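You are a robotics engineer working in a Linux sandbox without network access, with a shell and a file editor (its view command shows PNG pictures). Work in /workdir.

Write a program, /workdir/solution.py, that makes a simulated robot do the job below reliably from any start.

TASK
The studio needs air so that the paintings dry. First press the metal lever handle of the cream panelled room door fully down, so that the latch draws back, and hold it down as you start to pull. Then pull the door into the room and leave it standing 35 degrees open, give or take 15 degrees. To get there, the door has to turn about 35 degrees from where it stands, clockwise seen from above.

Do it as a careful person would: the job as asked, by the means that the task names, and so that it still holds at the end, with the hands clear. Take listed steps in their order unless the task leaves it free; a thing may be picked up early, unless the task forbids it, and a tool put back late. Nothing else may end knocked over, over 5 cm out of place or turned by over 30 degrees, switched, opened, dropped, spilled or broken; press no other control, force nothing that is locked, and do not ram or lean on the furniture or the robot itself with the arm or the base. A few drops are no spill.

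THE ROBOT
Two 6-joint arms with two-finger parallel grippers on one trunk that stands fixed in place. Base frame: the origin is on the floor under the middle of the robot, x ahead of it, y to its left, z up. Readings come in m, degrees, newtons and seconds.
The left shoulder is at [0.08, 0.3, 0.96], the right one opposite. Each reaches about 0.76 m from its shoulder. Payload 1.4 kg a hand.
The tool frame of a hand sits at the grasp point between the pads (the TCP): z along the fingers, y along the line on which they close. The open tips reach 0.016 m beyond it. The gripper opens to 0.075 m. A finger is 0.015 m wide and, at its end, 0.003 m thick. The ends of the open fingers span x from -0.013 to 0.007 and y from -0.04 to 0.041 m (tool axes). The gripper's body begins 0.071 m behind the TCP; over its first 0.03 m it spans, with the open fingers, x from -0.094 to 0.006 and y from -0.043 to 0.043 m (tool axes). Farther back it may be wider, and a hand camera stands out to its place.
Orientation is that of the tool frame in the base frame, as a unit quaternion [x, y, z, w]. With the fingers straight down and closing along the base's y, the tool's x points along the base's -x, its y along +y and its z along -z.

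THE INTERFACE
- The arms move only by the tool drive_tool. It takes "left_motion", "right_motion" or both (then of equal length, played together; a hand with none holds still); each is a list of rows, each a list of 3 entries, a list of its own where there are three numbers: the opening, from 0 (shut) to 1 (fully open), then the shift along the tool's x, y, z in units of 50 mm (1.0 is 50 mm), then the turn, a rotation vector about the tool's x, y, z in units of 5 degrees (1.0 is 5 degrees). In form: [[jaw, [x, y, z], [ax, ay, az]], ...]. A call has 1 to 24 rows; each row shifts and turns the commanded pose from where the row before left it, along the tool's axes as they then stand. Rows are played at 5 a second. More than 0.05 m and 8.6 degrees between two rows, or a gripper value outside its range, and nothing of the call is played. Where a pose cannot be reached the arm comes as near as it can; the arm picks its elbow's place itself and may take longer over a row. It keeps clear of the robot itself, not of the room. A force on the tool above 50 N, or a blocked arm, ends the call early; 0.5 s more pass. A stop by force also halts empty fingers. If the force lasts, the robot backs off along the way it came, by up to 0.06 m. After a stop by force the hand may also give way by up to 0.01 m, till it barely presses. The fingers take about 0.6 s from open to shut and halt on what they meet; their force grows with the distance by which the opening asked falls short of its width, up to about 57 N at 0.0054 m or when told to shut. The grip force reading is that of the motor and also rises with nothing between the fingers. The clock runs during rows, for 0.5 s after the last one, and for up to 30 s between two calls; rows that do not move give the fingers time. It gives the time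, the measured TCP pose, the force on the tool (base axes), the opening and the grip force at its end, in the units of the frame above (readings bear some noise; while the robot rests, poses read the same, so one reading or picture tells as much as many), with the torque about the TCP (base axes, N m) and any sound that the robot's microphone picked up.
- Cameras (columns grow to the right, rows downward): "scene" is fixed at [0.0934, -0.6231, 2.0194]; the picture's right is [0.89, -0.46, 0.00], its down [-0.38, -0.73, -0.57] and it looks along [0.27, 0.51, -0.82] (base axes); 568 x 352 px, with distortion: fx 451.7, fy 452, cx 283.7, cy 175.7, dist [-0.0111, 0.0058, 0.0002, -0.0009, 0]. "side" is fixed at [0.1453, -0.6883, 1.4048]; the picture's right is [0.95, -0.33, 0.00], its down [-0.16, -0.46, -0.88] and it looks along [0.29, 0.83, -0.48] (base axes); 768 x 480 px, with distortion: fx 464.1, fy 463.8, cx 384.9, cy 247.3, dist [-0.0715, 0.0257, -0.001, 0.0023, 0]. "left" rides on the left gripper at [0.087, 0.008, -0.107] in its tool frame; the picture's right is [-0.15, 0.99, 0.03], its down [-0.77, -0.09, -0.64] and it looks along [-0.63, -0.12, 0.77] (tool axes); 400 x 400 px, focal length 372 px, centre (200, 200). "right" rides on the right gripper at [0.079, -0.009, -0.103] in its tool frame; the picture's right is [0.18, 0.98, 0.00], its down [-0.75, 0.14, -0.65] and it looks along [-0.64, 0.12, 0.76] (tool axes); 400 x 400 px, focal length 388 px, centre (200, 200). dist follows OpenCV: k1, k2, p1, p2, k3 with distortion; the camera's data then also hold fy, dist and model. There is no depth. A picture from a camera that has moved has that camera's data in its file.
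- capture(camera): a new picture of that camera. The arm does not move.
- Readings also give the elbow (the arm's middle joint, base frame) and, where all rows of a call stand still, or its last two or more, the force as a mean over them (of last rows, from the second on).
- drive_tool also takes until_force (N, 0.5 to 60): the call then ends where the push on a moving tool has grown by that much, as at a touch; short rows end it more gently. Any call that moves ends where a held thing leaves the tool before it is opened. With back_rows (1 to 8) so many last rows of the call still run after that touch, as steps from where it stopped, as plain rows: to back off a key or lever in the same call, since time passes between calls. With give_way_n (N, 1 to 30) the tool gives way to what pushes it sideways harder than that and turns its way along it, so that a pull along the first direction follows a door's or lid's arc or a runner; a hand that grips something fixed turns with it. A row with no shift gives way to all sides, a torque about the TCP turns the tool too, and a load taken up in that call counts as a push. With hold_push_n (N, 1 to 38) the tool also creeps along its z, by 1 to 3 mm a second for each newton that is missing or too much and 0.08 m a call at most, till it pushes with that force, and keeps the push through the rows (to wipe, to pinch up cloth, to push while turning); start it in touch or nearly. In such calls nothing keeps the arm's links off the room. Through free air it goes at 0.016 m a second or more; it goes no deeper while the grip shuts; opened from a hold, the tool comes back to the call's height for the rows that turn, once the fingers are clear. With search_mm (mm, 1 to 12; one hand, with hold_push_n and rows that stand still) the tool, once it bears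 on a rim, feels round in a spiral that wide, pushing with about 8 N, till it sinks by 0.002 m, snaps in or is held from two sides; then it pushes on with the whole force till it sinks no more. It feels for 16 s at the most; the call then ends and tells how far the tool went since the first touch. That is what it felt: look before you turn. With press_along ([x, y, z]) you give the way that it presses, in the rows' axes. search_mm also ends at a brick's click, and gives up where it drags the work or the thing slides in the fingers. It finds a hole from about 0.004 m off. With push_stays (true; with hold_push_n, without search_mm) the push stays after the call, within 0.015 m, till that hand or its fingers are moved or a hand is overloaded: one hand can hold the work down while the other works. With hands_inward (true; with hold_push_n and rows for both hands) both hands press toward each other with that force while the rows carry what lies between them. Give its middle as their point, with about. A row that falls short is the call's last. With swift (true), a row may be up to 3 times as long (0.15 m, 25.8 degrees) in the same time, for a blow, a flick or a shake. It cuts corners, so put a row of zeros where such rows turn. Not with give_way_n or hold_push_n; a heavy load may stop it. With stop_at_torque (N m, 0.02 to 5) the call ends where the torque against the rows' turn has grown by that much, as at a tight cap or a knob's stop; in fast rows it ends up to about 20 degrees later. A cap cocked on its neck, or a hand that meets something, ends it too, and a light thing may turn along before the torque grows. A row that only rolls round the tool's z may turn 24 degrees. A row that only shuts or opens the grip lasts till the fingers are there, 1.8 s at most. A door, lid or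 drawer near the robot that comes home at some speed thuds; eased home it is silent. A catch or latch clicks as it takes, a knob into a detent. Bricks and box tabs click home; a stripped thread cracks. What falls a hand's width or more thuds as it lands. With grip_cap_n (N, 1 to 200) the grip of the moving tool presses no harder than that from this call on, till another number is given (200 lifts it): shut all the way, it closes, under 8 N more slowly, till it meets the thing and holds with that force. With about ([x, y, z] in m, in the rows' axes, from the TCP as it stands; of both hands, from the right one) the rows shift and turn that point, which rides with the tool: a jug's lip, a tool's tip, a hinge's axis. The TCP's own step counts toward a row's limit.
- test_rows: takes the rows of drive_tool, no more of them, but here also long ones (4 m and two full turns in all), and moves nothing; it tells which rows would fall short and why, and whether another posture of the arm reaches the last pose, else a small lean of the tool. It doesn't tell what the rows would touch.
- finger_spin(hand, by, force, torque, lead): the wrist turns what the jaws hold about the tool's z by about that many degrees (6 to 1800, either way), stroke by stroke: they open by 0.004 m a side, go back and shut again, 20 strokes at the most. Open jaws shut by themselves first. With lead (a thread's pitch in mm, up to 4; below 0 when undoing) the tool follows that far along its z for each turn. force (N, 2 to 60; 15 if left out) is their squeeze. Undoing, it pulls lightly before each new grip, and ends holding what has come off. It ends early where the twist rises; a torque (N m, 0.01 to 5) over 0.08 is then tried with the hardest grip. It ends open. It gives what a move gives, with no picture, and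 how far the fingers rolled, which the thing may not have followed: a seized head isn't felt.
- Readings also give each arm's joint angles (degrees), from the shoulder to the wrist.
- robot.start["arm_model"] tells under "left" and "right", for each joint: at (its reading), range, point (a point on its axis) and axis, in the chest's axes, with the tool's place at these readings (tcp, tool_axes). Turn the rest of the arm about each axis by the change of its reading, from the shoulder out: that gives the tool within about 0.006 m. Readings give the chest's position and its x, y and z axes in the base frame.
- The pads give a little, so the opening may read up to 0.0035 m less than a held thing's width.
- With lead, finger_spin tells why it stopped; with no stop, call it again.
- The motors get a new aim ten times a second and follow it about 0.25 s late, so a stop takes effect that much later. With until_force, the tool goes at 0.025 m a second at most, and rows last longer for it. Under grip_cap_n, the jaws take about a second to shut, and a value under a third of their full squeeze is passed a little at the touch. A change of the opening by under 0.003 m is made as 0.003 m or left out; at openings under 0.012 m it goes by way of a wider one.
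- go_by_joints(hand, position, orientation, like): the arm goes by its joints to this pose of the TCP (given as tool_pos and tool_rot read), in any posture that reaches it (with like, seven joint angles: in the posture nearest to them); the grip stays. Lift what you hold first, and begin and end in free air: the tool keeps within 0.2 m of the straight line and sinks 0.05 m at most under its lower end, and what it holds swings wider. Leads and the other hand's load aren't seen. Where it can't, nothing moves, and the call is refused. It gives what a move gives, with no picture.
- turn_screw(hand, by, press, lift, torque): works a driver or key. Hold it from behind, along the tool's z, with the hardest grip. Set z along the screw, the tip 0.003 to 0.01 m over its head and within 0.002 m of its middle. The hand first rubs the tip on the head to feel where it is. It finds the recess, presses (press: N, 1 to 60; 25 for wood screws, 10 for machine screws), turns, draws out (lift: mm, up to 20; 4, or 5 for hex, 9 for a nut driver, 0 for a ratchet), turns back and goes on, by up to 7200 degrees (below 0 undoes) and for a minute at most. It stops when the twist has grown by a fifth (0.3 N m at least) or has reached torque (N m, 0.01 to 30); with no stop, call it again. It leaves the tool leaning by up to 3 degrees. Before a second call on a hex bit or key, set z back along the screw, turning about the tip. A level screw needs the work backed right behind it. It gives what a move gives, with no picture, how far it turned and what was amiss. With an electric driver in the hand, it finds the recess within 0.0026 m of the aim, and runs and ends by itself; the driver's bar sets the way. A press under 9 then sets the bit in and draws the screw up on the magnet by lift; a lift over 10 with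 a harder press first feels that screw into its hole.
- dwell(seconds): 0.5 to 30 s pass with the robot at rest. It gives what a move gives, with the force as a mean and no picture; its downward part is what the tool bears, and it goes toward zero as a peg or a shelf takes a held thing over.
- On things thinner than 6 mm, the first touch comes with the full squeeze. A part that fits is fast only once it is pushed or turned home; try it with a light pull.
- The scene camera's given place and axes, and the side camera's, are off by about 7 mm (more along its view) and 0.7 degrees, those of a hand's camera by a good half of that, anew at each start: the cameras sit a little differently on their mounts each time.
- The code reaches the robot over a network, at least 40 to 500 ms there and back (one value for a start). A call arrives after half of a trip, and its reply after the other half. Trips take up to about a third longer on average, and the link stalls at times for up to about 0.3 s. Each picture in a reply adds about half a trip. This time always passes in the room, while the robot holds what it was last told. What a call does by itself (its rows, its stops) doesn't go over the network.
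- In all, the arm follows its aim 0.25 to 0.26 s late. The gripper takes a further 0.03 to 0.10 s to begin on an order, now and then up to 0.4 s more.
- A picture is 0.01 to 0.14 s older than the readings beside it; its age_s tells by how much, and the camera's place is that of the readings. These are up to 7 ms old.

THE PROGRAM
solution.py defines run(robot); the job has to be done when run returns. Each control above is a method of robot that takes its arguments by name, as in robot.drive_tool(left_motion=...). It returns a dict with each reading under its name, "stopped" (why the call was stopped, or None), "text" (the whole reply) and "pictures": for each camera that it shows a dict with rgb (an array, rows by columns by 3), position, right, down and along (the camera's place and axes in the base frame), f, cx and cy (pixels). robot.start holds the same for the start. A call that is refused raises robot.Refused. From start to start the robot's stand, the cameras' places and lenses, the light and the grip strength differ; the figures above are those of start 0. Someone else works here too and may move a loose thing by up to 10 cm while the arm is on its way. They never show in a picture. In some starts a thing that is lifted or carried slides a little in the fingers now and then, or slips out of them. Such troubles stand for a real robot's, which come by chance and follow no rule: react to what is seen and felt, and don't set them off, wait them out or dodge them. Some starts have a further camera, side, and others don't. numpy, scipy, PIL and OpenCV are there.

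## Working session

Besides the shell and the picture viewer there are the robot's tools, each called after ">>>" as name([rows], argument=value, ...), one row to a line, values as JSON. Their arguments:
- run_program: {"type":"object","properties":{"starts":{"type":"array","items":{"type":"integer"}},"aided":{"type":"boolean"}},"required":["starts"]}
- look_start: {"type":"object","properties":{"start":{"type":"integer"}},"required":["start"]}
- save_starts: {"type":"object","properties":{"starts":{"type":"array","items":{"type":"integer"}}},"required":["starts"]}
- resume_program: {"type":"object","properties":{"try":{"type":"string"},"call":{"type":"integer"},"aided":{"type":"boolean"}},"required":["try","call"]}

Start 0 reads:
t: 0.0
left_tool_pos: [0.3064, 0.2993, 0.8849]
left_tool_rot: [0.002, 1.0, -0.003, 0.002]
left_ft_force: [-0.3, 0.3, 0.2]
left_wrist_torque: [-0.01, -0.02, 0.0]
left_opening: 0.0749
left_grasp_force: 0.1
left_joint angles: [0.0, 7.8, 0.0, 118.3, 53.5, 89.6, -0.2]
left_elbow: [0.116, 0.3, 1.2221]
right_tool_pos: [0.3965, -0.3006, 0.8844]
right_tool_rot: [0.001, 1.0, 0.004, -0.002]
right_ft_force: [0.4, 0.8, 0.3]
right_wrist_torque: [-0.01, -0.01, -0.01]
right_opening: 0.0749
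right_grasp_force: 0.0
right_joint angles: [-0.3, 26.8, 0.0, 93.4, 60.0, 89.6, -0.2]
right_elbow: [0.199, -0.3012, 1.1959]
chest position: [0.0001, -0.0, 0.9601]
chest axes: [[1.0, 0.0, 0.0], [0.0, 1.0, 0.0], [0.0, 0.0, 1.0]]
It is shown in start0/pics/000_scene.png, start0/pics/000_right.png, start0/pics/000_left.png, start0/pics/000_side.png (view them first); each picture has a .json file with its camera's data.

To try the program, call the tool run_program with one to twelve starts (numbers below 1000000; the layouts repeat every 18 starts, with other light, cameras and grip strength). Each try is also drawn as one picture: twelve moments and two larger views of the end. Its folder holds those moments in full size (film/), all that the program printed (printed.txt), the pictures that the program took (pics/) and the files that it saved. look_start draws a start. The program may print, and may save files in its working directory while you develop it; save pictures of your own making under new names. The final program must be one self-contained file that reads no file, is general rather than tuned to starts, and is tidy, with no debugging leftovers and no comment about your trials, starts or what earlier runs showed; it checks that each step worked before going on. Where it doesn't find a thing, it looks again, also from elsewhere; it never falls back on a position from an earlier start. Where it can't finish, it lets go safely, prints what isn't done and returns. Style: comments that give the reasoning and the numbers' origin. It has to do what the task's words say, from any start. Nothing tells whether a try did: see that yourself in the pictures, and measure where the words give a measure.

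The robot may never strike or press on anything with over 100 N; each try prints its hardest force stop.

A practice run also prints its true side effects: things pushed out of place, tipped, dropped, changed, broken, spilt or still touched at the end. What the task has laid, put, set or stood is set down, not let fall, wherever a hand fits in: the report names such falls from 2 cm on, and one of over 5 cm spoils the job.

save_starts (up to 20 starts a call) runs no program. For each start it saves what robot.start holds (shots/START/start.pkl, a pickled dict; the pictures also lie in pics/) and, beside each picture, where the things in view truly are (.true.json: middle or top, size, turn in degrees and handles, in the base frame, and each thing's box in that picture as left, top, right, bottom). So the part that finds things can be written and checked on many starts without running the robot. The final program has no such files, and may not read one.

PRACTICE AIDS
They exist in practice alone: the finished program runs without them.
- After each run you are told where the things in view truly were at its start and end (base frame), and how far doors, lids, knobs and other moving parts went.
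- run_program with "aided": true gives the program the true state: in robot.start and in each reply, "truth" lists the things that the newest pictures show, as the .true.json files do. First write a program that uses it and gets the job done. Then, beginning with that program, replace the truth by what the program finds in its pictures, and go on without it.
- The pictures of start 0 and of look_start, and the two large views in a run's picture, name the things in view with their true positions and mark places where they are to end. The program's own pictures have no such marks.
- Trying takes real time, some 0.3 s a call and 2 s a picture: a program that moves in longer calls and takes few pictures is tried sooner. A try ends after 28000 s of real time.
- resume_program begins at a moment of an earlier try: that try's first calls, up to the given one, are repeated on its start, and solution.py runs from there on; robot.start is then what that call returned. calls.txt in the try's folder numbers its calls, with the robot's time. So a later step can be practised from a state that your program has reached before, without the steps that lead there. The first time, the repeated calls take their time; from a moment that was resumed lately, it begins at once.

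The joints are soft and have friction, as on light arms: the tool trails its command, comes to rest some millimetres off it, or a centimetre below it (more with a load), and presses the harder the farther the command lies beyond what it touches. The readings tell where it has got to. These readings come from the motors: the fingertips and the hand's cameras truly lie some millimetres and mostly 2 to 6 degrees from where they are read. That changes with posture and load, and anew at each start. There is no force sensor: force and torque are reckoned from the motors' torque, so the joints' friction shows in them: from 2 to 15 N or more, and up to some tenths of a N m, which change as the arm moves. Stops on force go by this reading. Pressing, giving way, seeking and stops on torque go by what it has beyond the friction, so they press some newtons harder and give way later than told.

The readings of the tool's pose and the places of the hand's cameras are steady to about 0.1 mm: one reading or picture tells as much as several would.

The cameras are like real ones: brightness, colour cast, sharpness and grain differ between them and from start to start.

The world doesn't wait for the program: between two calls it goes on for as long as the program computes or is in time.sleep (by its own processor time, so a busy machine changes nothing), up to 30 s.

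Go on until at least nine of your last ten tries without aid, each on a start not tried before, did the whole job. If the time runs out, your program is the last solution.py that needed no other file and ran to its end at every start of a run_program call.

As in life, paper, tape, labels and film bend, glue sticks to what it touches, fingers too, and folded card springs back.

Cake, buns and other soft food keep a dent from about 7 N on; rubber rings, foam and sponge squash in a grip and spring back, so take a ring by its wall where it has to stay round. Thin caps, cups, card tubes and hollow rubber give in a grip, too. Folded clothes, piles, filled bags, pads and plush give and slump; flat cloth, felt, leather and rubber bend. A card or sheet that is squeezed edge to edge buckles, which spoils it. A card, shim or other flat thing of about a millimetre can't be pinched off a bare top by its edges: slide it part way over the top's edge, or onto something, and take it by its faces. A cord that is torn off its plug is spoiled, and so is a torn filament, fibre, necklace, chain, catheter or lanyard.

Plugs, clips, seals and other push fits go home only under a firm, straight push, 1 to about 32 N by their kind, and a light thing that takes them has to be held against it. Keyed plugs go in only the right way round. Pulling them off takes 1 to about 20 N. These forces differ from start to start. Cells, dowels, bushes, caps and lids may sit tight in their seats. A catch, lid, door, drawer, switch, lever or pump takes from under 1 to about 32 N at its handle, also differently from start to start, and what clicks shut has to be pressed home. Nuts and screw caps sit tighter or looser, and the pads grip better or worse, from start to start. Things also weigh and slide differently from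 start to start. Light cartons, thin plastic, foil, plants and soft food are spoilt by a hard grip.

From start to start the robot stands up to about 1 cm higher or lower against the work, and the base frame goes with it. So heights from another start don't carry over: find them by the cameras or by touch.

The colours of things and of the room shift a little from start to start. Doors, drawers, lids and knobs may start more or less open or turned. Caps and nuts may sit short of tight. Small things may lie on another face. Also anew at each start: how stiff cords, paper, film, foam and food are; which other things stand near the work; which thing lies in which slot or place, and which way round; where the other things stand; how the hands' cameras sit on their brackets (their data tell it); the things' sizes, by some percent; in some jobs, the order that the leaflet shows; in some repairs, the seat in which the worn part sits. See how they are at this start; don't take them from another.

```bash
cd /workdir && ls -laR . | head -60 && for f in start0/pics/*.json; do echo $f; cat $f; echo; done
```

```text
.:
total 16
drwxr-xr-x  4 agent agent 4096 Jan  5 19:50 .
drwxr-xr-x 22 root  root  4096 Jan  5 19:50 ..
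drwxr-xr-x  2 agent agent 4096 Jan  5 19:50 pics
drwxr-xr-x  3 agent agent 4096 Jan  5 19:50 start0

./pics:
total 8
drwxr-xr-x 2 agent agent 4096 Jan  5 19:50 .
drwxr-xr-x 4 agent agent 4096 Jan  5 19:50 ..

./start0:
total 12
drwxr-xr-x 3 agent agent 4096 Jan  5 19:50 .
drwxr-xr-x 4 agent agent 4096 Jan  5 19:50 ..
drwxr-xr-x 2 agent agent 4096 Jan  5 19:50 pics

./start0/pics:
total 1052
drwxr-xr-x 2 agent agent   4096 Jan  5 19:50 .
drwxr-xr-x 3 agent agent   4096 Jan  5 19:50 ..
-rw-r--r-- 1 agent agent    199 Jan  1  1970 000_left.json
-rw-r--r-- 1 agent agent 201766 Jan  1  1970 000_left.png
-rw-r--r-- 1 agent agent    197 Jan  1  1970 000_right.json
-rw-r--r-- 1 agent agent 199030 Jan  1  1970 000_right.png
-rw-r--r-- 1 agent agent    278 Jan  1  1970 000_scene.json
-rw-r--r-- 1 agent agent 243831 Jan  1  1970 000_scene.png
-rw-r--r-- 1 agent agent    277 Jan  1  1970 000_side.json
-rw-r--r-- 1 agent agent 397586 Jan  1  1970 000_side.png
start0/pics/000_left.json
{"position": [0.2194, 0.3085, 0.9909], "right": [0.152, 0.9877, -0.0381], "down": [0.7625, -0.0928, 0.6403], "along": [0.6288, -0.1264, -0.7672], "f": 371.6, "cx": 200.0, "cy": 200.0, "age_s": 0.025}
start0/pics/000_right.json
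{"position": [0.3176, -0.3108, 0.9893], "right": [-0.1798, 0.9837, 0.0109], "down": [0.752, 0.1302, 0.646], "along": [0.6341, 0.1243, -0.7632], "f": 388.0, "cx": 200.0, "cy": 200.0, "age_s": 0.033}
start0/pics/000_scene.json
{"position": [0.0934, -0.6231, 2.0194], "right": [0.8862, -0.4633, 0.0], "down": [-0.3798, -0.7264, -0.5728], "along": [0.2654, 0.5076, -0.8197], "f": 451.7, "cx": 283.7, "cy": 175.7, "fy": 452.0, "dist": [-0.0111, 0.0058, 0.0002, -0.0009, 0], "model": "radial", "age_s": 0.022}
start0/pics/000_side.json
{"position": [0.1453, -0.6883, 1.4048], "right": [0.9453, -0.3261, 0.0], "down": [-0.1574, -0.4564, -0.8757], "along": [0.2855, 0.8279, -0.4828], "f": 464.1, "cx": 384.9, "cy": 247.3, "fy": 463.8, "dist": [-0.0715, 0.0257, -0.001, 0.0023, 0], "model": "radial", "age_s": 0.028}
```

View /workdir/start0/pics/000_scene.png

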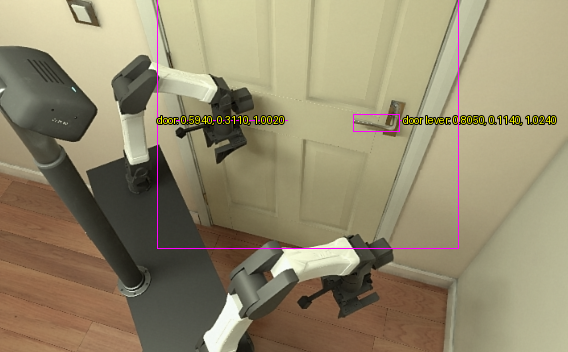

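View /workdir/start0/pics/000_side.png

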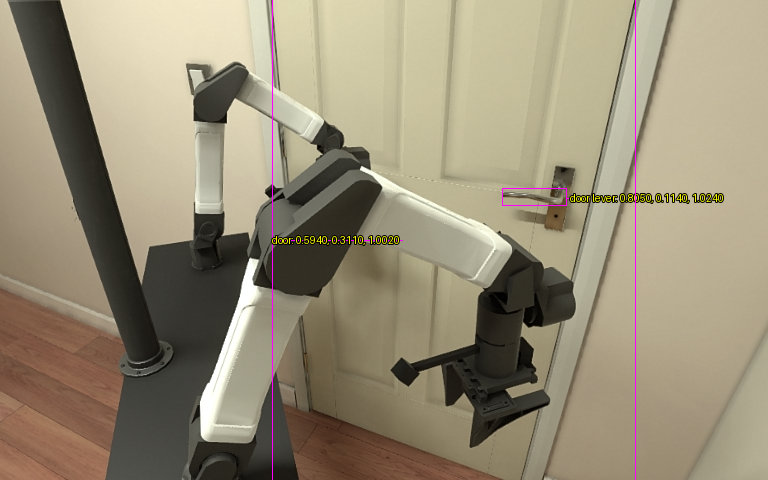

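View /workdir/start0/pics/000_left.png

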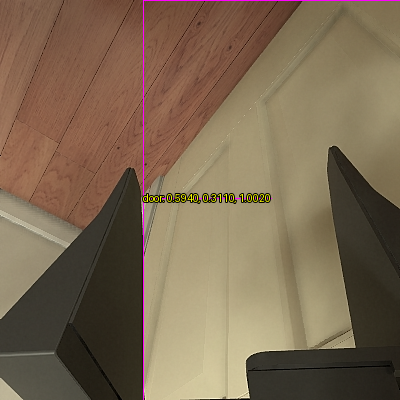

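View /workdir/start0/pics/000_right.png

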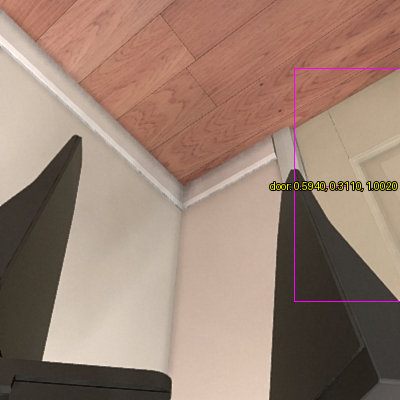

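>>> save_starts(starts=[0,1,2,3,4,5,6,7,8,9,10,11,12,13,14,15,16,17])

```text
shots/0: start.pkl, pics/000_scene.true.json, pics/000_right.true.json, pics/000_left.true.json, pics/000_side.true.json
shots/1: start.pkl, pics/000_scene.true.json, pics/000_right.true.json, pics/000_left.true.json, pics/000_side.true.json
shots/2: start.pkl, pics/000_scene.true.json, pics/000_right.true.json, pics/000_left.true.json, pics/000_side.true.json
shots/3: start.pkl, pics/000_scene.true.json, pics/000_right.true.json, pics/000_left.true.json, pics/000_side.true.json
shots/4: start.pkl, pics/000_scene.true.json, pics/000_right.true.json, pics/000_left.true.json, pics/000_side.true.json
shots/5: start.pkl, pics/000_scene.true.json, pics/000_right.true.json, pics/000_left.true.json, pics/000_side.true.json
shots/6: start.pkl, pics/000_scene.true.json, pics/000_right.true.json, pics/000_left.true.json, pics/000_side.true.json
shots/7: start.pkl, pics/000_scene.true.json, pics/000_right.true.json, pics/000_left.true.json, pics/000_side.true.json
shots/8: start.pkl, pics/000_scene.true.json, pics/000_right.true.json, pics/000_left.true.json, pics/000_side.true.json
shots/9: start.pkl, pics/000_scene.true.json, pics/000_right.true.json, pics/000_left.true.json, pics/000_side.true.json
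shots/10: start.pkl, pics/000_scene.true.json, pics/000_right.true.json, pics/000_left.true.json, pics/000_side.true.json
shots/11: start.pkl, pics/000_scene.true.json, pics/000_right.true.json, pics/000_left.true.json, pics/000_side.true.json
shots/12: start.pkl, pics/000_scene.true.json, pics/000_right.true.json, pics/000_left.true.json, pics/000_side.true.json
shots/13: start.pkl, pics/000_scene.true.json, pics/000_right.true.json, pics/000_left.true.json, pics/000_side.true.json
shots/14: start.pkl, pics/000_scene.true.json, pics/000_right.true.json, pics/000_left.true.json, pics/000_side.true.json
shots/15: start.pkl, pics/000_scene.true.json, pics/000_right.true.json, pics/000_left.true.json, pics/000_side.true.json
shots/16: start.pkl, pics/000_scene.true.json, pics/000_right.true.json, pics/000_left.true.json, pics/000_side.true.json
shots/17: start.pkl, pics/000_scene.true.json, pics/000_right.true.json, pics/000_left.true.json, pics/000_side.true.json
```

```bash
cd /workdir && ls shots/0 shots/0/pics; cat shots/0/pics/000_scene.true.json; echo; python3 -c "
import pickle
d=pickle.load(open('shots/0/start.pkl','rb'))
for k,v in d.items():
    if k=='pictures':
        for c,p in v.items(): print(c,{a:(b if a!='rgb' else b.shape) for a,b in p.items()})
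    else: print(k,':',v)
"; for i in $(seq 0 17); do echo $i; cat shots/$i/pics/000_scene.true.json; echo; done; nproc; python3 -V; python3 -c "import cv2,scipy,numpy;print(cv2.__version__,scipy.__version__,numpy.__version__)"; pip list 2>/dev/null
```

```text
shots/0:
pics
start.pkl

shots/0/pics:
000_left.json
000_left.png
000_left.true.json
000_right.json
000_right.png
000_right.true.json
000_scene.json
000_scene.png
000_scene.true.json
000_side.json
000_side.png
000_side.true.json
{"time_s": 0.0, "things": [{"name": "door lever", "centre": [0.805, 0.114, 1.024], "handles": [[0.729, 0.078, 1.025]], "moves": "turns", "axis": [-0.68, -0.73, 0.0], "pivot": [0.82, 0.072, 1.023], "now": -0.0, "shut_open": [0.0, 40.0], "box": [353, 114, 399, 131]}, {"name": "door", "centre": [0.594, 0.311, 1.002], "handles": [[0.738, 0.067, 0.981]], "moves": "turns", "axis": [0.0, 0.0, -1.0], "pivot": [0.292, 0.561, 1.003], "now": 0.0, "shut_open": [0.0, 100.0], "box": [157, -2, 458, 248]}]}
stopped : None
text : t: 0.0
left_tool_pos: [0.3064, 0.2993, 0.8849]
left_tool_rot: [0.002, 1.0, -0.003, 0.002]
left_ft_force: [-0.3, 0.3, 0.2]
left_wrist_torque: [-0.01, -0.02, 0.0]
left_opening: 0.0749
left_grasp_force: 0.1
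left_joint angles: [0.0, 7.8, 0.0, 118.3, 53.5, 89.6, -0.2]
left_elbow: [0.116, 0.3, 1.2221]
right_tool_pos: [0.3965, -0.3006, 0.8844]
right_tool_rot: [0.001, 1.0, 0.004, -0.002]
right_ft_force: [0.4, 0.8, 0.3]
right_wrist_torque: [-0.01, -0.01, -0.01]
right_opening: 0.0749
right_grasp_force: 0.0
right_joint angles: [-0.3, 26.8, 0.0, 93.4, 60.0, 89.6, -0.2]
right_elbow: [0.199, -0.3012, 1.1959]
chest position: [0.0001, -0.0, 0.9601]
chest axes: [[1.0, 0.0, 0.0], [0.0, 1.0, 0.0], [0.0, 0.0, 1.0]]
t : 0.0
left_tool_pos : [0.3064, 0.2993, 0.8849]
left_tool_rot : [0.002, 1.0, -0.003, 0.002]
left_ft_force : [-0.3, 0.3, 0.2]
left_wrist_torque : [-0.01, -0.02, 0.0]
left_opening : 0.0749
left_grasp_force : 0.1
left_joint angles : [0.0, 7.8, 0.0, 118.3, 53.5, 89.6, -0.2]
left_elbow : [0.116, 0.3, 1.2221]
right_tool_pos : [0.3965, -0.3006, 0.8844]
right_tool_rot : [0.001, 1.0, 0.004, -0.002]
right_ft_force : [0.4, 0.8, 0.3]
right_wrist_torque : [-0.01, -0.01, -0.01]
right_opening : 0.0749
right_grasp_force : 0.0
right_joint angles : [-0.3, 26.8, 0.0, 93.4, 60.0, 89.6, -0.2]
right_elbow : [0.199, -0.3012, 1.1959]
chest position : [0.0001, -0.0, 0.9601]
chest axes : [[1.0, 0.0, 0.0], [0.0, 1.0, 0.0], [0.0, 0.0, 1.0]]
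scene {'position': array([ 0.0934, -0.6231,  2.0194]), 'right': array([ 0.8862, -0.4633,  0.    ]), 'down': array([-0.3798, -0.7264, -0.5728]), 'along': array([ 0.2654,  0.5076, -0.8197]), 'f': 451.7, 'cx': 283.7, 'cy': 175.7, 'fy': 452.0, 'dist': array([-0.0111,  0.0058,  0.0002, -0.0009,  0.    ]), 'model': 'radial', 'age_s': 0.022, 'rgb': (352, 568, 3)}
right {'position': array([ 0.3176, -0.3108,  0.9893]), 'right': array([-0.1798,  0.9837,  0.0109]), 'down': array([0.752 , 0.1302, 0.646 ]), 'along': array([ 0.6341,  0.1243, -0.7632]), 'f': 388.0, 'cx': 200.0, 'cy': 200.0, 'age_s': 0.033, 'rgb': (400, 400, 3)}
left {'position': array([0.2194, 0.3085, 0.9909]), 'right': array([ 0.152 ,  0.9877, -0.0381]), 'down': array([ 0.7625, -0.0928,  0.6403]), 'along': array([ 0.6288, -0.1264, -0.7672]), 'f': 371.6, 'cx': 200.0, 'cy': 200.0, 'age_s': 0.025, 'rgb': (400, 400, 3)}
side {'position': array([ 0.1453, -0.6883,  1.4048]), 'right': array([ 0.9453, -0.3261,  0.    ]), 'down': array([-0.1574, -0.4564, -0.8757]), 'along': array([ 0.2855,  0.8279, -0.4828]), 'f': 464.1, 'cx': 384.9, 'cy': 247.3, 'fy': 463.8, 'dist': array([-0.0715,  0.0257, -0.001 ,  0.0023,  0.    ]), 'model': 'radial', 'age_s': 0.028, 'rgb': (480, 768, 3)}
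arm_model : {'left': {'at': [-0.03, 7.81, 0.0, 118.34, 53.51, 89.62, -0.25], 'range': [[-148.0, 173.0], [-88.0, 118.0], [0.0, 0.0], [2.0, 175.0], [-88.0, 88.0], [2.0, 178.0], [-118.0, 118.0]], 'point': [[0.06, 0.3, -0.0409], [0.08, 0.3, 0.0], [0.08, 0.3, 0.0], [0.1159, 0.3, 0.2615], [0.3491, 0.3001, 0.1655], [0.389, 0.3002, 0.0917], [0.3498, 0.2999, 0.0562]], 'axis': [[0.0, 0.0, -1.0], [-0.0005, 1.0, 0.0], [0.0, 0.0, 0.0], [-0.0005, 1.0, 0.0], [-0.0005, 1.0, 0.0], [1.0, 0.0005, 0.0059], [-0.0059, 0.0066, 1.0]], 'slides': [False, False, False, False, False, False, False], 'tcp': [0.3065, 0.2992, -0.0751], 'tool_axes': [[-1.0, 0.0038, -0.0059], [0.0038, 1.0, -0.0066], [0.0059, -0.0066, -1.0]]}, 'right': {'at': [-0.29, 26.79, 0.0, 93.38, 60.0, 89.56, -0.22], 'range': [[-148.0, 173.0], [-88.0, 118.0], [0.0, 0.0], [2.0, 175.0], [-88.0, 88.0], [2.0, 178.0], [-118.0, 118.0]], 'point': [[0.06, -0.3, -0.0409], [0.08, -0.3001, 0.0], [0.08, -0.3001, 0.0], [0.199, -0.3007, 0.2357], [0.441, -0.3019, 0.1644], [0.4802, -0.3022, 0.0903], [0.4406, -0.3017, 0.0551]], 'axis': [[0.0, 0.0, 1.0], [0.0051, 1.0, 0.0], [0.0, 0.0, 0.0], [0.0051, 1.0, 0.0], [0.0051, 1.0, 0.0], [-1.0, 0.0051, 0.0029], [-0.0029, 0.0076, -1.0]], 'slides': [False, False, False, False, False, False, False], 'tcp': [0.3963, -0.3006, -0.0758], 'tool_axes': [[-1.0, 0.0013, 0.0029], [0.0013, 1.0, 0.0076], [-0.0029, 0.0076, -1.0]]}}
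0
{"time_s": 0.0, "things": [{"name": "door lever", "centre": [0.805, 0.114, 1.024], "handles": [[0.729, 0.078, 1.025]], "moves": "turns", "axis": [-0.68, -0.73, 0.0], "pivot": [0.82, 0.072, 1.023], "now": -0.0, "shut_open": [0.0, 40.0], "box": [353, 114, 399, 131]}, {"name": "door", "centre": [0.594, 0.311, 1.002], "handles": [[0.738, 0.067, 0.981]], "moves": "turns", "axis": [0.0, 0.0, -1.0], "pivot": [0.292, 0.561, 1.003], "now": 0.0, "shut_open": [0.0, 100.0], "box": [157, -2, 458, 248]}]}
1
{"time_s": 0.0, "things": [{"name": "door lever", "centre": [0.828, 0.073, 1.014], "handles": [[0.75, 0.043, 1.015]], "moves": "turns", "axis": [-0.74, -0.68, 0.0], "pivot": [0.84, 0.031, 1.013], "now": -0.0, "shut_open": [0.0, 40.0], "box": [344, 74, 397, 99]}, {"name": "door", "centre": [0.632, 0.286, 0.992], "handles": [[0.758, 0.031, 0.971]], "moves": "turns", "axis": [0.0, 0.0, -1.0], "pivot": [0.349, 0.558, 0.993], "now": 0.0, "shut_open": [0.0, 100.0], "box": [76, -3, 465, 189]}]}
2
{"time_s": 0.0, "things": [{"name": "door lever", "centre": [0.788, 0.085, 1.021], "handles": [[0.712, 0.049, 1.022]], "moves": "turns", "axis": [-0.68, -0.73, 0.0], "pivot": [0.803, 0.043, 1.02], "now": -0.0, "shut_open": [0.0, 40.0], "box": [321, 61, 366, 87]}, {"name": "door", "centre": [0.577, 0.282, 0.999], "handles": [[0.721, 0.038, 0.978]], "moves": "turns", "axis": [0.0, 0.0, -1.0], "pivot": [0.274, 0.532, 1.0], "now": 0.0, "shut_open": [0.0, 100.0], "box": [20, -20, 417, 200]}]}
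3
{"time_s": 0.0, "things": [{"name": "door lever", "centre": [0.793, 0.007, 1.027], "handles": [[0.714, -0.021, 1.029]], "moves": "turns", "axis": [-0.75, -0.66, 0.0], "pivot": [0.804, -0.035, 1.027], "now": -0.0, "shut_open": [0.0, 40.0], "box": [385, 102, 454, 130]}, {"name": "door", "centre": [0.602, 0.224, 1.006], "handles": [[0.722, -0.033, 0.985]], "moves": "turns", "axis": [0.0, 0.0, -1.0], "pivot": [0.325, 0.502, 1.007], "now": 0.0, "shut_open": [0.0, 100.0], "box": [165, -11, 553, 292]}]}
4
{"time_s": 0.0, "things": [{"name": "door lever", "centre": [0.77, 0.086, 1.015], "handles": [[0.692, 0.055, 1.016]], "moves": "turns", "axis": [-0.73, -0.68, 0.0], "pivot": [0.783, 0.043, 1.014], "now": -0.0, "shut_open": [0.0, 40.0], "box": [416, 127, 488, 160]}, {"name": "door", "centre": [0.574, 0.298, 0.993], "handles": [[0.7, 0.044, 0.972]], "moves": "turns", "axis": [0.0, 0.0, -1.0], "pivot": [0.291, 0.569, 0.994], "now": 0.0, "shut_open": [0.0, 100.0], "box": [186, -5, 586, 270]}]}
5
{"time_s": 0.0, "things": [{"name": "door lever", "centre": [0.759, 0.084, 1.03], "handles": [[0.686, 0.043, 1.031]], "moves": "turns", "axis": [-0.64, -0.77, 0.0], "pivot": [0.776, 0.043, 1.029], "now": -0.0, "shut_open": [0.0, 40.0], "box": [324, 70, 364, 96]}, {"name": "door", "centre": [0.537, 0.268, 1.008], "handles": [[0.695, 0.033, 0.987]], "moves": "turns", "axis": [0.0, 0.0, -1.0], "pivot": [0.219, 0.499, 1.009], "now": 0.0, "shut_open": [0.0, 100.0], "box": [-3, -10, 404, 204]}]}
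6
{"time_s": 0.0, "things": [{"name": "door lever", "centre": [0.769, 0.055, 1.011], "handles": [[0.691, 0.024, 1.012]], "moves": "turns", "axis": [-0.73, -0.68, 0.0], "pivot": [0.781, 0.012, 1.01], "now": -0.0, "shut_open": [0.0, 40.0], "box": [338, 61, 392, 85]}, {"name": "door", "centre": [0.573, 0.267, 0.989], "handles": [[0.699, 0.012, 0.968]], "moves": "turns", "axis": [0.0, 0.0, -1.0], "pivot": [0.29, 0.538, 0.99], "now": 0.0, "shut_open": [0.0, 100.0], "box": [69, -17, 459, 181]}]}
7
{"time_s": 0.0, "things": [{"name": "door lever", "centre": [0.837, -0.035, 1.023], "handles": [[0.757, -0.01, 1.025]], "moves": "turns", "axis": [-1.0, -0.07, 0.0], "pivot": [0.82, -0.075, 1.023], "now": -0.0, "shut_open": [0.0, 40.0], "box": [252, 65, 289, 93]}, {"name": "door", "centre": [0.816, 0.253, 1.002], "handles": [[0.756, -0.024, 0.981]], "moves": "turns", "axis": [0.0, 0.0, -1.0], "pivot": [0.764, 0.643, 1.003], "now": 0.0, "shut_open": [0.0, 100.0], "box": [-5, -3, 305, 192]}]}
8
{"time_s": 0.0, "things": [{"name": "door lever", "centre": [0.8, 0.121, 1.024], "handles": [[0.727, 0.082, 1.025]], "moves": "turns", "axis": [-0.65, -0.76, 0.0], "pivot": [0.818, 0.081, 1.023], "now": -0.0, "shut_open": [0.0, 40.0], "box": [429, 196, 506, 242]}, {"name": "door", "centre": [0.58, 0.308, 1.002], "handles": [[0.736, 0.071, 0.981]], "moves": "turns", "axis": [0.0, 0.0, -1.0], "pivot": [0.266, 0.543, 1.003], "now": 0.0, "shut_open": [0.0, 100.0], "box": [283, -7, 571, 356]}]}
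9
{"time_s": 0.0, "things": [{"name": "door lever", "centre": [0.76, 0.08, 1.013], "handles": [[0.686, 0.042, 1.014]], "moves": "turns", "axis": [-0.66, -0.75, 0.0], "pivot": [0.776, 0.039, 1.012], "now": -0.0, "shut_open": [0.0, 40.0], "box": [424, 167, 498, 210]}, {"name": "door", "centre": [0.544, 0.271, 0.991], "handles": [[0.695, 0.031, 0.97]], "moves": "turns", "axis": [0.0, 0.0, -1.0], "pivot": [0.235, 0.514, 0.992], "now": 0.0, "shut_open": [0.0, 100.0], "box": [262, -5, 575, 354]}]}
10
{"time_s": 0.0, "things": [{"name": "door lever", "centre": [0.812, -0.056, 1.029], "handles": [[0.736, -0.021, 1.03]], "moves": "turns", "axis": [-1.0, 0.05, 0.0], "pivot": [0.79, -0.094, 1.028], "now": -0.0, "shut_open": [0.0, 40.0], "box": [192, 86, 228, 124]}, {"name": "door", "centre": [0.828, 0.232, 1.007], "handles": [[0.733, -0.035, 0.986]], "moves": "turns", "axis": [0.0, 0.0, -1.0], "pivot": [0.825, 0.625, 1.008], "now": 0.0, "shut_open": [0.0, 100.0], "box": [-23, -12, 244, 359]}]}
11
{"time_s": 0.0, "things": [{"name": "door lever", "centre": [0.763, 0.064, 1.024], "handles": [[0.684, 0.034, 1.025]], "moves": "turns", "axis": [-0.74, -0.67, 0.0], "pivot": [0.774, 0.021, 1.023], "now": -0.0, "shut_open": [0.0, 40.0], "box": [323, 60, 367, 84]}, {"name": "door", "centre": [0.569, 0.278, 1.002], "handles": [[0.692, 0.022, 0.981]], "moves": "turns", "axis": [0.0, 0.0, -1.0], "pivot": [0.288, 0.552, 1.003], "now": 0.0, "shut_open": [0.0, 100.0], "box": [36, -10, 418, 174]}]}
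12
{"time_s": 0.0, "things": [{"name": "door lever", "centre": [0.779, 0.116, 1.011], "handles": [[0.703, 0.08, 1.013]], "moves": "turns", "axis": [-0.69, -0.72, 0.0], "pivot": [0.794, 0.074, 1.011], "now": -0.0, "shut_open": [0.0, 40.0], "box": [390, 92, 456, 118]}, {"name": "door", "centre": [0.571, 0.315, 0.99], "handles": [[0.712, 0.069, 0.969]], "moves": "turns", "axis": [0.0, 0.0, -1.0], "pivot": [0.271, 0.568, 0.991], "now": 0.0, "shut_open": [0.0, 100.0], "box": [148, -2, 559, 232]}]}
13
{"time_s": 0.0, "things": [{"name": "door lever", "centre": [0.807, 0.081, 1.026], "handles": [[0.73, 0.048, 1.027]], "moves": "turns", "axis": [-0.71, -0.7, 0.0], "pivot": [0.821, 0.039, 1.025], "now": -0.0, "shut_open": [0.0, 40.0], "box": [295, 71, 331, 100]}, {"name": "door", "centre": [0.604, 0.286, 1.004], "handles": [[0.739, 0.036, 0.983]], "moves": "turns", "axis": [0.0, 0.0, -1.0], "pivot": [0.312, 0.548, 1.005], "now": 0.0, "shut_open": [0.0, 100.0], "box": [-15, -7, 355, 228]}]}
14
{"time_s": 0.0, "things": [{"name": "door lever", "centre": [0.779, 0.126, 1.021], "handles": [[0.705, 0.087, 1.023]], "moves": "turns", "axis": [-0.65, -0.76, 0.0], "pivot": [0.795, 0.085, 1.021], "now": -0.0, "shut_open": [0.0, 40.0], "box": [430, 181, 507, 217]}, {"name": "door", "centre": [0.561, 0.315, 1.0], "handles": [[0.714, 0.076, 0.979]], "moves": "turns", "axis": [0.0, 0.0, -1.0], "pivot": [0.249, 0.553, 1.001], "now": 0.0, "shut_open": [0.0, 100.0], "box": [257, -8, 584, 355]}]}
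15
{"time_s": 0.0, "things": [{"name": "door lever", "centre": [0.757, 0.119, 1.011], "handles": [[0.681, 0.082, 1.013]], "moves": "turns", "axis": [-0.68, -0.73, 0.0], "pivot": [0.772, 0.078, 1.011], "now": -0.0, "shut_open": [0.0, 40.0], "box": [341, 102, 387, 120]}, {"name": "door", "centre": [0.545, 0.315, 0.99], "handles": [[0.69, 0.072, 0.969]], "moves": "turns", "axis": [0.0, 0.0, -1.0], "pivot": [0.241, 0.563, 0.991], "now": 0.0, "shut_open": [0.0, 100.0], "box": [92, -9, 430, 293]}]}
16
{"time_s": 0.0, "things": [{"name": "door lever", "centre": [0.818, 0.091, 1.029], "handles": [[0.741, 0.058, 1.03]], "moves": "turns", "axis": [-0.71, -0.7, 0.0], "pivot": [0.832, 0.049, 1.028], "now": -0.0, "shut_open": [0.0, 40.0], "box": [399, 112, 456, 133]}, {"name": "door", "centre": [0.615, 0.296, 1.007], "handles": [[0.75, 0.046, 0.986]], "moves": "turns", "axis": [0.0, 0.0, -1.0], "pivot": [0.321, 0.557, 1.008], "now": 0.0, "shut_open": [0.0, 100.0], "box": [217, -15, 540, 295]}]}
17
{"time_s": 0.0, "things": [{"name": "door lever", "centre": [0.791, 0.128, 1.017], "handles": [[0.717, 0.09, 1.018]], "moves": "turns", "axis": [-0.67, -0.75, 0.0], "pivot": [0.807, 0.087, 1.016], "now": -0.0, "shut_open": [0.0, 40.0], "box": [331, 67, 382, 91]}, {"name": "door", "centre": [0.576, 0.32, 0.995], "handles": [[0.726, 0.079, 0.974]], "moves": "turns", "axis": [0.0, 0.0, -1.0], "pivot": [0.267, 0.563, 0.996], "now": 0.0, "shut_open": [0.0, 100.0], "box": [55, -12, 444, 184]}]}
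2
Python 3.13.15
4.12.0 1.16.1 2.3.5
```

```bash
cd /workdir && mkdir -p dev && cat > dev/mont.py <<'E'
import sys,cv2,numpy as np,pickle,os
def mont(ims,cols,w,h,labels=None):
    rows=(len(ims)+cols-1)//cols
    M=np.zeros((rows*h,cols*w,3),np.uint8)
    for i,im in enumerate(ims):
        s=min(w/im.shape[1],h/im.shape[0])
        im=cv2.resize(im,None,fx=s,fy=s,interpolation=cv2.INTER_AREA if s<1 else cv2.INTER_CUBIC)[:h,:w].copy()
        if labels: cv2.putText(im,str(labels[i]),(5,20),0,0.7,(0,255,255),2)
        r,c=divmod(i,cols)
        M[r*h:r*h+im.shape[0],c*w:c*w+im.shape[1]]=im
    return M
E
python3 -c "
import sys;sys.path.insert(0,'dev')
from mont import *
for cam in ['scene','side']:
  for k,rg in enumerate([range(0,9),range(9,18)]):
    ims=[];L=[]
    for i in rg:
        d=pickle.load(open(f'shots/{i}/start.pkl','rb'))
        p=d['pictures'].get(cam)
        if p is None: continue
        print(i,cam,p['rgb'].shape,p['position'],p['along'],p['f'], d['left_tool_pos'],d['right_tool_pos'])
        ims.append(p['rgb'][...,::-1]);L.append(i)
    cv2.imwrite(f'dev/m_{cam}{k}.png',mont(ims,3,600,400,L))
"
```

```text
0 scene (352, 568, 3) [ 0.0934 -0.6231  2.0194] [ 0.2654  0.5076 -0.8197] 451.7 [0.3064, 0.2993, 0.8849] [0.3965, -0.3006, 0.8844]
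1 scene (352, 568, 3) [ 0.2902 -0.1993  1.8728] [ 0.1879  0.2129 -0.9588] 391.1 [0.3963, 0.3024, 0.8862] [0.3986, -0.3003, 0.8848]
2 scene (352, 568, 3) [ 0.1483 -0.2034  1.8571] [ 0.2864  0.2428 -0.9268] 377.3 [0.3078, 0.3024, 0.8856] [0.3974, -0.3029, 0.8843]
3 scene (352, 568, 3) [ 0.2301 -0.5146  1.7529] [ 0.1845  0.5235 -0.8318] 466.8 [0.3041, 0.3002, 0.8851] [0.3935, -0.2973, 0.8841]
4 scene (352, 568, 3) [ 0.2952 -0.2981  1.8407] [ 0.111   0.3866 -0.9155] 474.7 [0.3057, 0.2979, 0.885] [0.397, -0.3032, 0.8842]
5 scene (352, 568, 3) [ 0.1851 -0.2058  1.8368] [ 0.2569  0.205  -0.9445] 319.6 [0.3849, 0.2248, 0.8905] [0.3972, -0.2972, 0.8842]
6 scene (352, 568, 3) [ 0.2168 -0.2344  1.8668] [ 0.2033  0.2388 -0.9495] 401.1 [0.3063, 0.2981, 0.8852] [0.399, -0.3024, 0.8846]
7 scene (352, 568, 3) [0.2422 0.0787 1.9048] [ 0.2415 -0.0612 -0.9685] 306.8 [0.3966, 0.3021, 0.8851] [0.3978, -0.297, 0.8843]
8 scene (352, 568, 3) [ 0.6218 -0.5697  1.6235] [-0.2345  0.7105 -0.6635] 465.3 [0.3032, 0.3001, 0.8887] [0.3975, -0.297, 0.8841]
9 scene (352, 568, 3) [ 0.4792 -0.5629  1.6792] [-0.1206  0.6568 -0.7444] 456.2 [0.3882, 0.2245, 0.8852] [0.3975, -0.3004, 0.8842]
10 scene (352, 568, 3) [0.1585 0.5104 1.7292] [ 0.3625 -0.5195 -0.7738] 399.0 [0.3977, 0.3018, 0.8854] [0.3986, -0.3023, 0.8841]
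11 scene (352, 568, 3) [ 0.178  -0.1616  1.8781] [ 0.2219  0.1828 -0.9578] 349.9 [0.3025, 0.3001, 0.8874] [0.3956, -0.2969, 0.884]
12 scene (352, 568, 3) [ 0.283  -0.2794  1.843 ] [ 0.1407  0.353  -0.925 ] 456.2 [0.3043, 0.301, 0.8845] [0.3958, -0.2976, 0.8839]
13 scene (352, 568, 3) [ 0.1258 -0.0889  1.8771] [ 0.337   0.1257 -0.9331] 329.8 [0.3083, 0.3002, 0.885] [0.397, -0.2973, 0.884]
14 scene (352, 568, 3) [ 0.472  -0.6203  1.5907] [-0.1002  0.7854 -0.6108] 460.7 [0.3081, 0.3021, 0.8862] [0.3937, -0.3007, 0.8846]
15 scene (352, 568, 3) [-0.0151 -0.463   1.6129] [ 0.4722  0.5642 -0.6773] 396.3 [0.3026, 0.3003, 0.8938] [0.3961, -0.3015, 0.8841]
16 scene (352, 568, 3) [ 0.2682 -0.5579  1.6573] [ 0.1634  0.6278 -0.7611] 382.5 [0.397, 0.3005, 0.8857] [0.3971, -0.301, 0.8844]
17 scene (352, 568, 3) [ 0.2561 -0.2091  1.8658] [ 0.1968  0.2541 -0.947 ] 386.4 [0.3091, 0.3006, 0.887] [0.3978, -0.2995, 0.8852]
0 side (480, 768, 3) [ 0.1453 -0.6883  1.4048] [ 0.2855  0.8279 -0.4828] 464.1 [0.3064, 0.2993, 0.8849] [0.3965, -0.3006, 0.8844]
1 side (480, 768, 3) [-0.1978 -0.6654  1.8102] [ 0.5296  0.5545 -0.6419] 592.0 [0.3963, 0.3024, 0.8862] [0.3986, -0.3003, 0.8848]
2 side (480, 768, 3) [ 0.2883 -0.7618  1.3743] [ 0.1077  0.8869 -0.4493] 489.9 [0.3078, 0.3024, 0.8856] [0.3974, -0.3029, 0.8843]
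3 side (480, 768, 3) [-0.0338 -1.0479  1.519 ] [ 0.3585  0.8408 -0.4057] 597.9 [0.3041, 0.3002, 0.8851] [0.3935, -0.2973, 0.8841]
4 side (480, 768, 3) [-0.3357 -0.8857  1.3094] [ 0.6174  0.7518 -0.2314] 597.9 [0.3057, 0.2979, 0.885] [0.397, -0.3032, 0.8842]
5 side (480, 768, 3) [ 0.1389 -1.1174  2.1656] [ 0.1555  0.6745 -0.7217] 580.4 [0.3849, 0.2248, 0.8905] [0.3972, -0.2972, 0.8842]
6 side (480, 768, 3) [-0.4069 -0.8554  1.3294] [ 0.6676  0.7047 -0.2401] 586.2 [0.3063, 0.2981, 0.8852] [0.399, -0.3024, 0.8846]
7 side (480, 768, 3) [0.3501 0.8236 1.3306] [ 0.2877 -0.9233 -0.2543] 610.0 [0.3966, 0.3021, 0.8851] [0.3978, -0.297, 0.8843]
8 side (480, 768, 3) [-0.0335 -0.6692  1.1974] [ 0.5112  0.815  -0.2728] 610.0 [0.3032, 0.3001, 0.8887] [0.3975, -0.297, 0.8841]
9 side (480, 768, 3) [ 0.2158 -1.0967  1.4801] [ 0.1382  0.9349 -0.3269] 603.9 [0.3882, 0.2245, 0.8852] [0.3975, -0.3004, 0.8842]
10 side (480, 768, 3) [-1.0948  1.4122  1.4065] [ 0.7534 -0.6369 -0.1636] 603.9 [0.3977, 0.3018, 0.8854] [0.3986, -0.3023, 0.8841]
11 side (480, 768, 3) [ 0.2972 -0.7712  1.3559] [ 0.0688  0.9027 -0.4247] 511.3 [0.3025, 0.3001, 0.8874] [0.3956, -0.2969, 0.884]
12 side (480, 768, 3) [ 0.4354 -0.739   1.3781] [ 0.0791  0.943  -0.3234] 603.9 [0.3043, 0.301, 0.8845] [0.3958, -0.2976, 0.8839]
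13 side (480, 768, 3) [ 0.4029 -0.7813  1.3176] [ 0.1484  0.9562 -0.2524] 574.6 [0.3083, 0.3002, 0.885] [0.397, -0.2973, 0.884]
14 side (480, 768, 3) [-0.1939 -0.7044  1.797 ] [ 0.4942  0.6002 -0.6289] 610.0 [0.3081, 0.3021, 0.8862] [0.3937, -0.3007, 0.8846]
15 side (480, 768, 3) [-0.2294 -0.9664  1.2424] [ 0.5116  0.8399 -0.1815] 592.0 [0.3026, 0.3003, 0.8938] [0.3961, -0.3015, 0.8841]
16 side (480, 768, 3) [-0.2795 -0.8752  2.1746] [ 0.4503  0.5452 -0.7071] 597.9 [0.397, 0.3005, 0.8857] [0.3971, -0.301, 0.8844]
17 side (480, 768, 3) [ 0.1041 -0.9133  2.3106] [ 0.19    0.5559 -0.8093] 597.9 [0.3091, 0.3006, 0.887] [0.3978, -0.2995, 0.8852]
```

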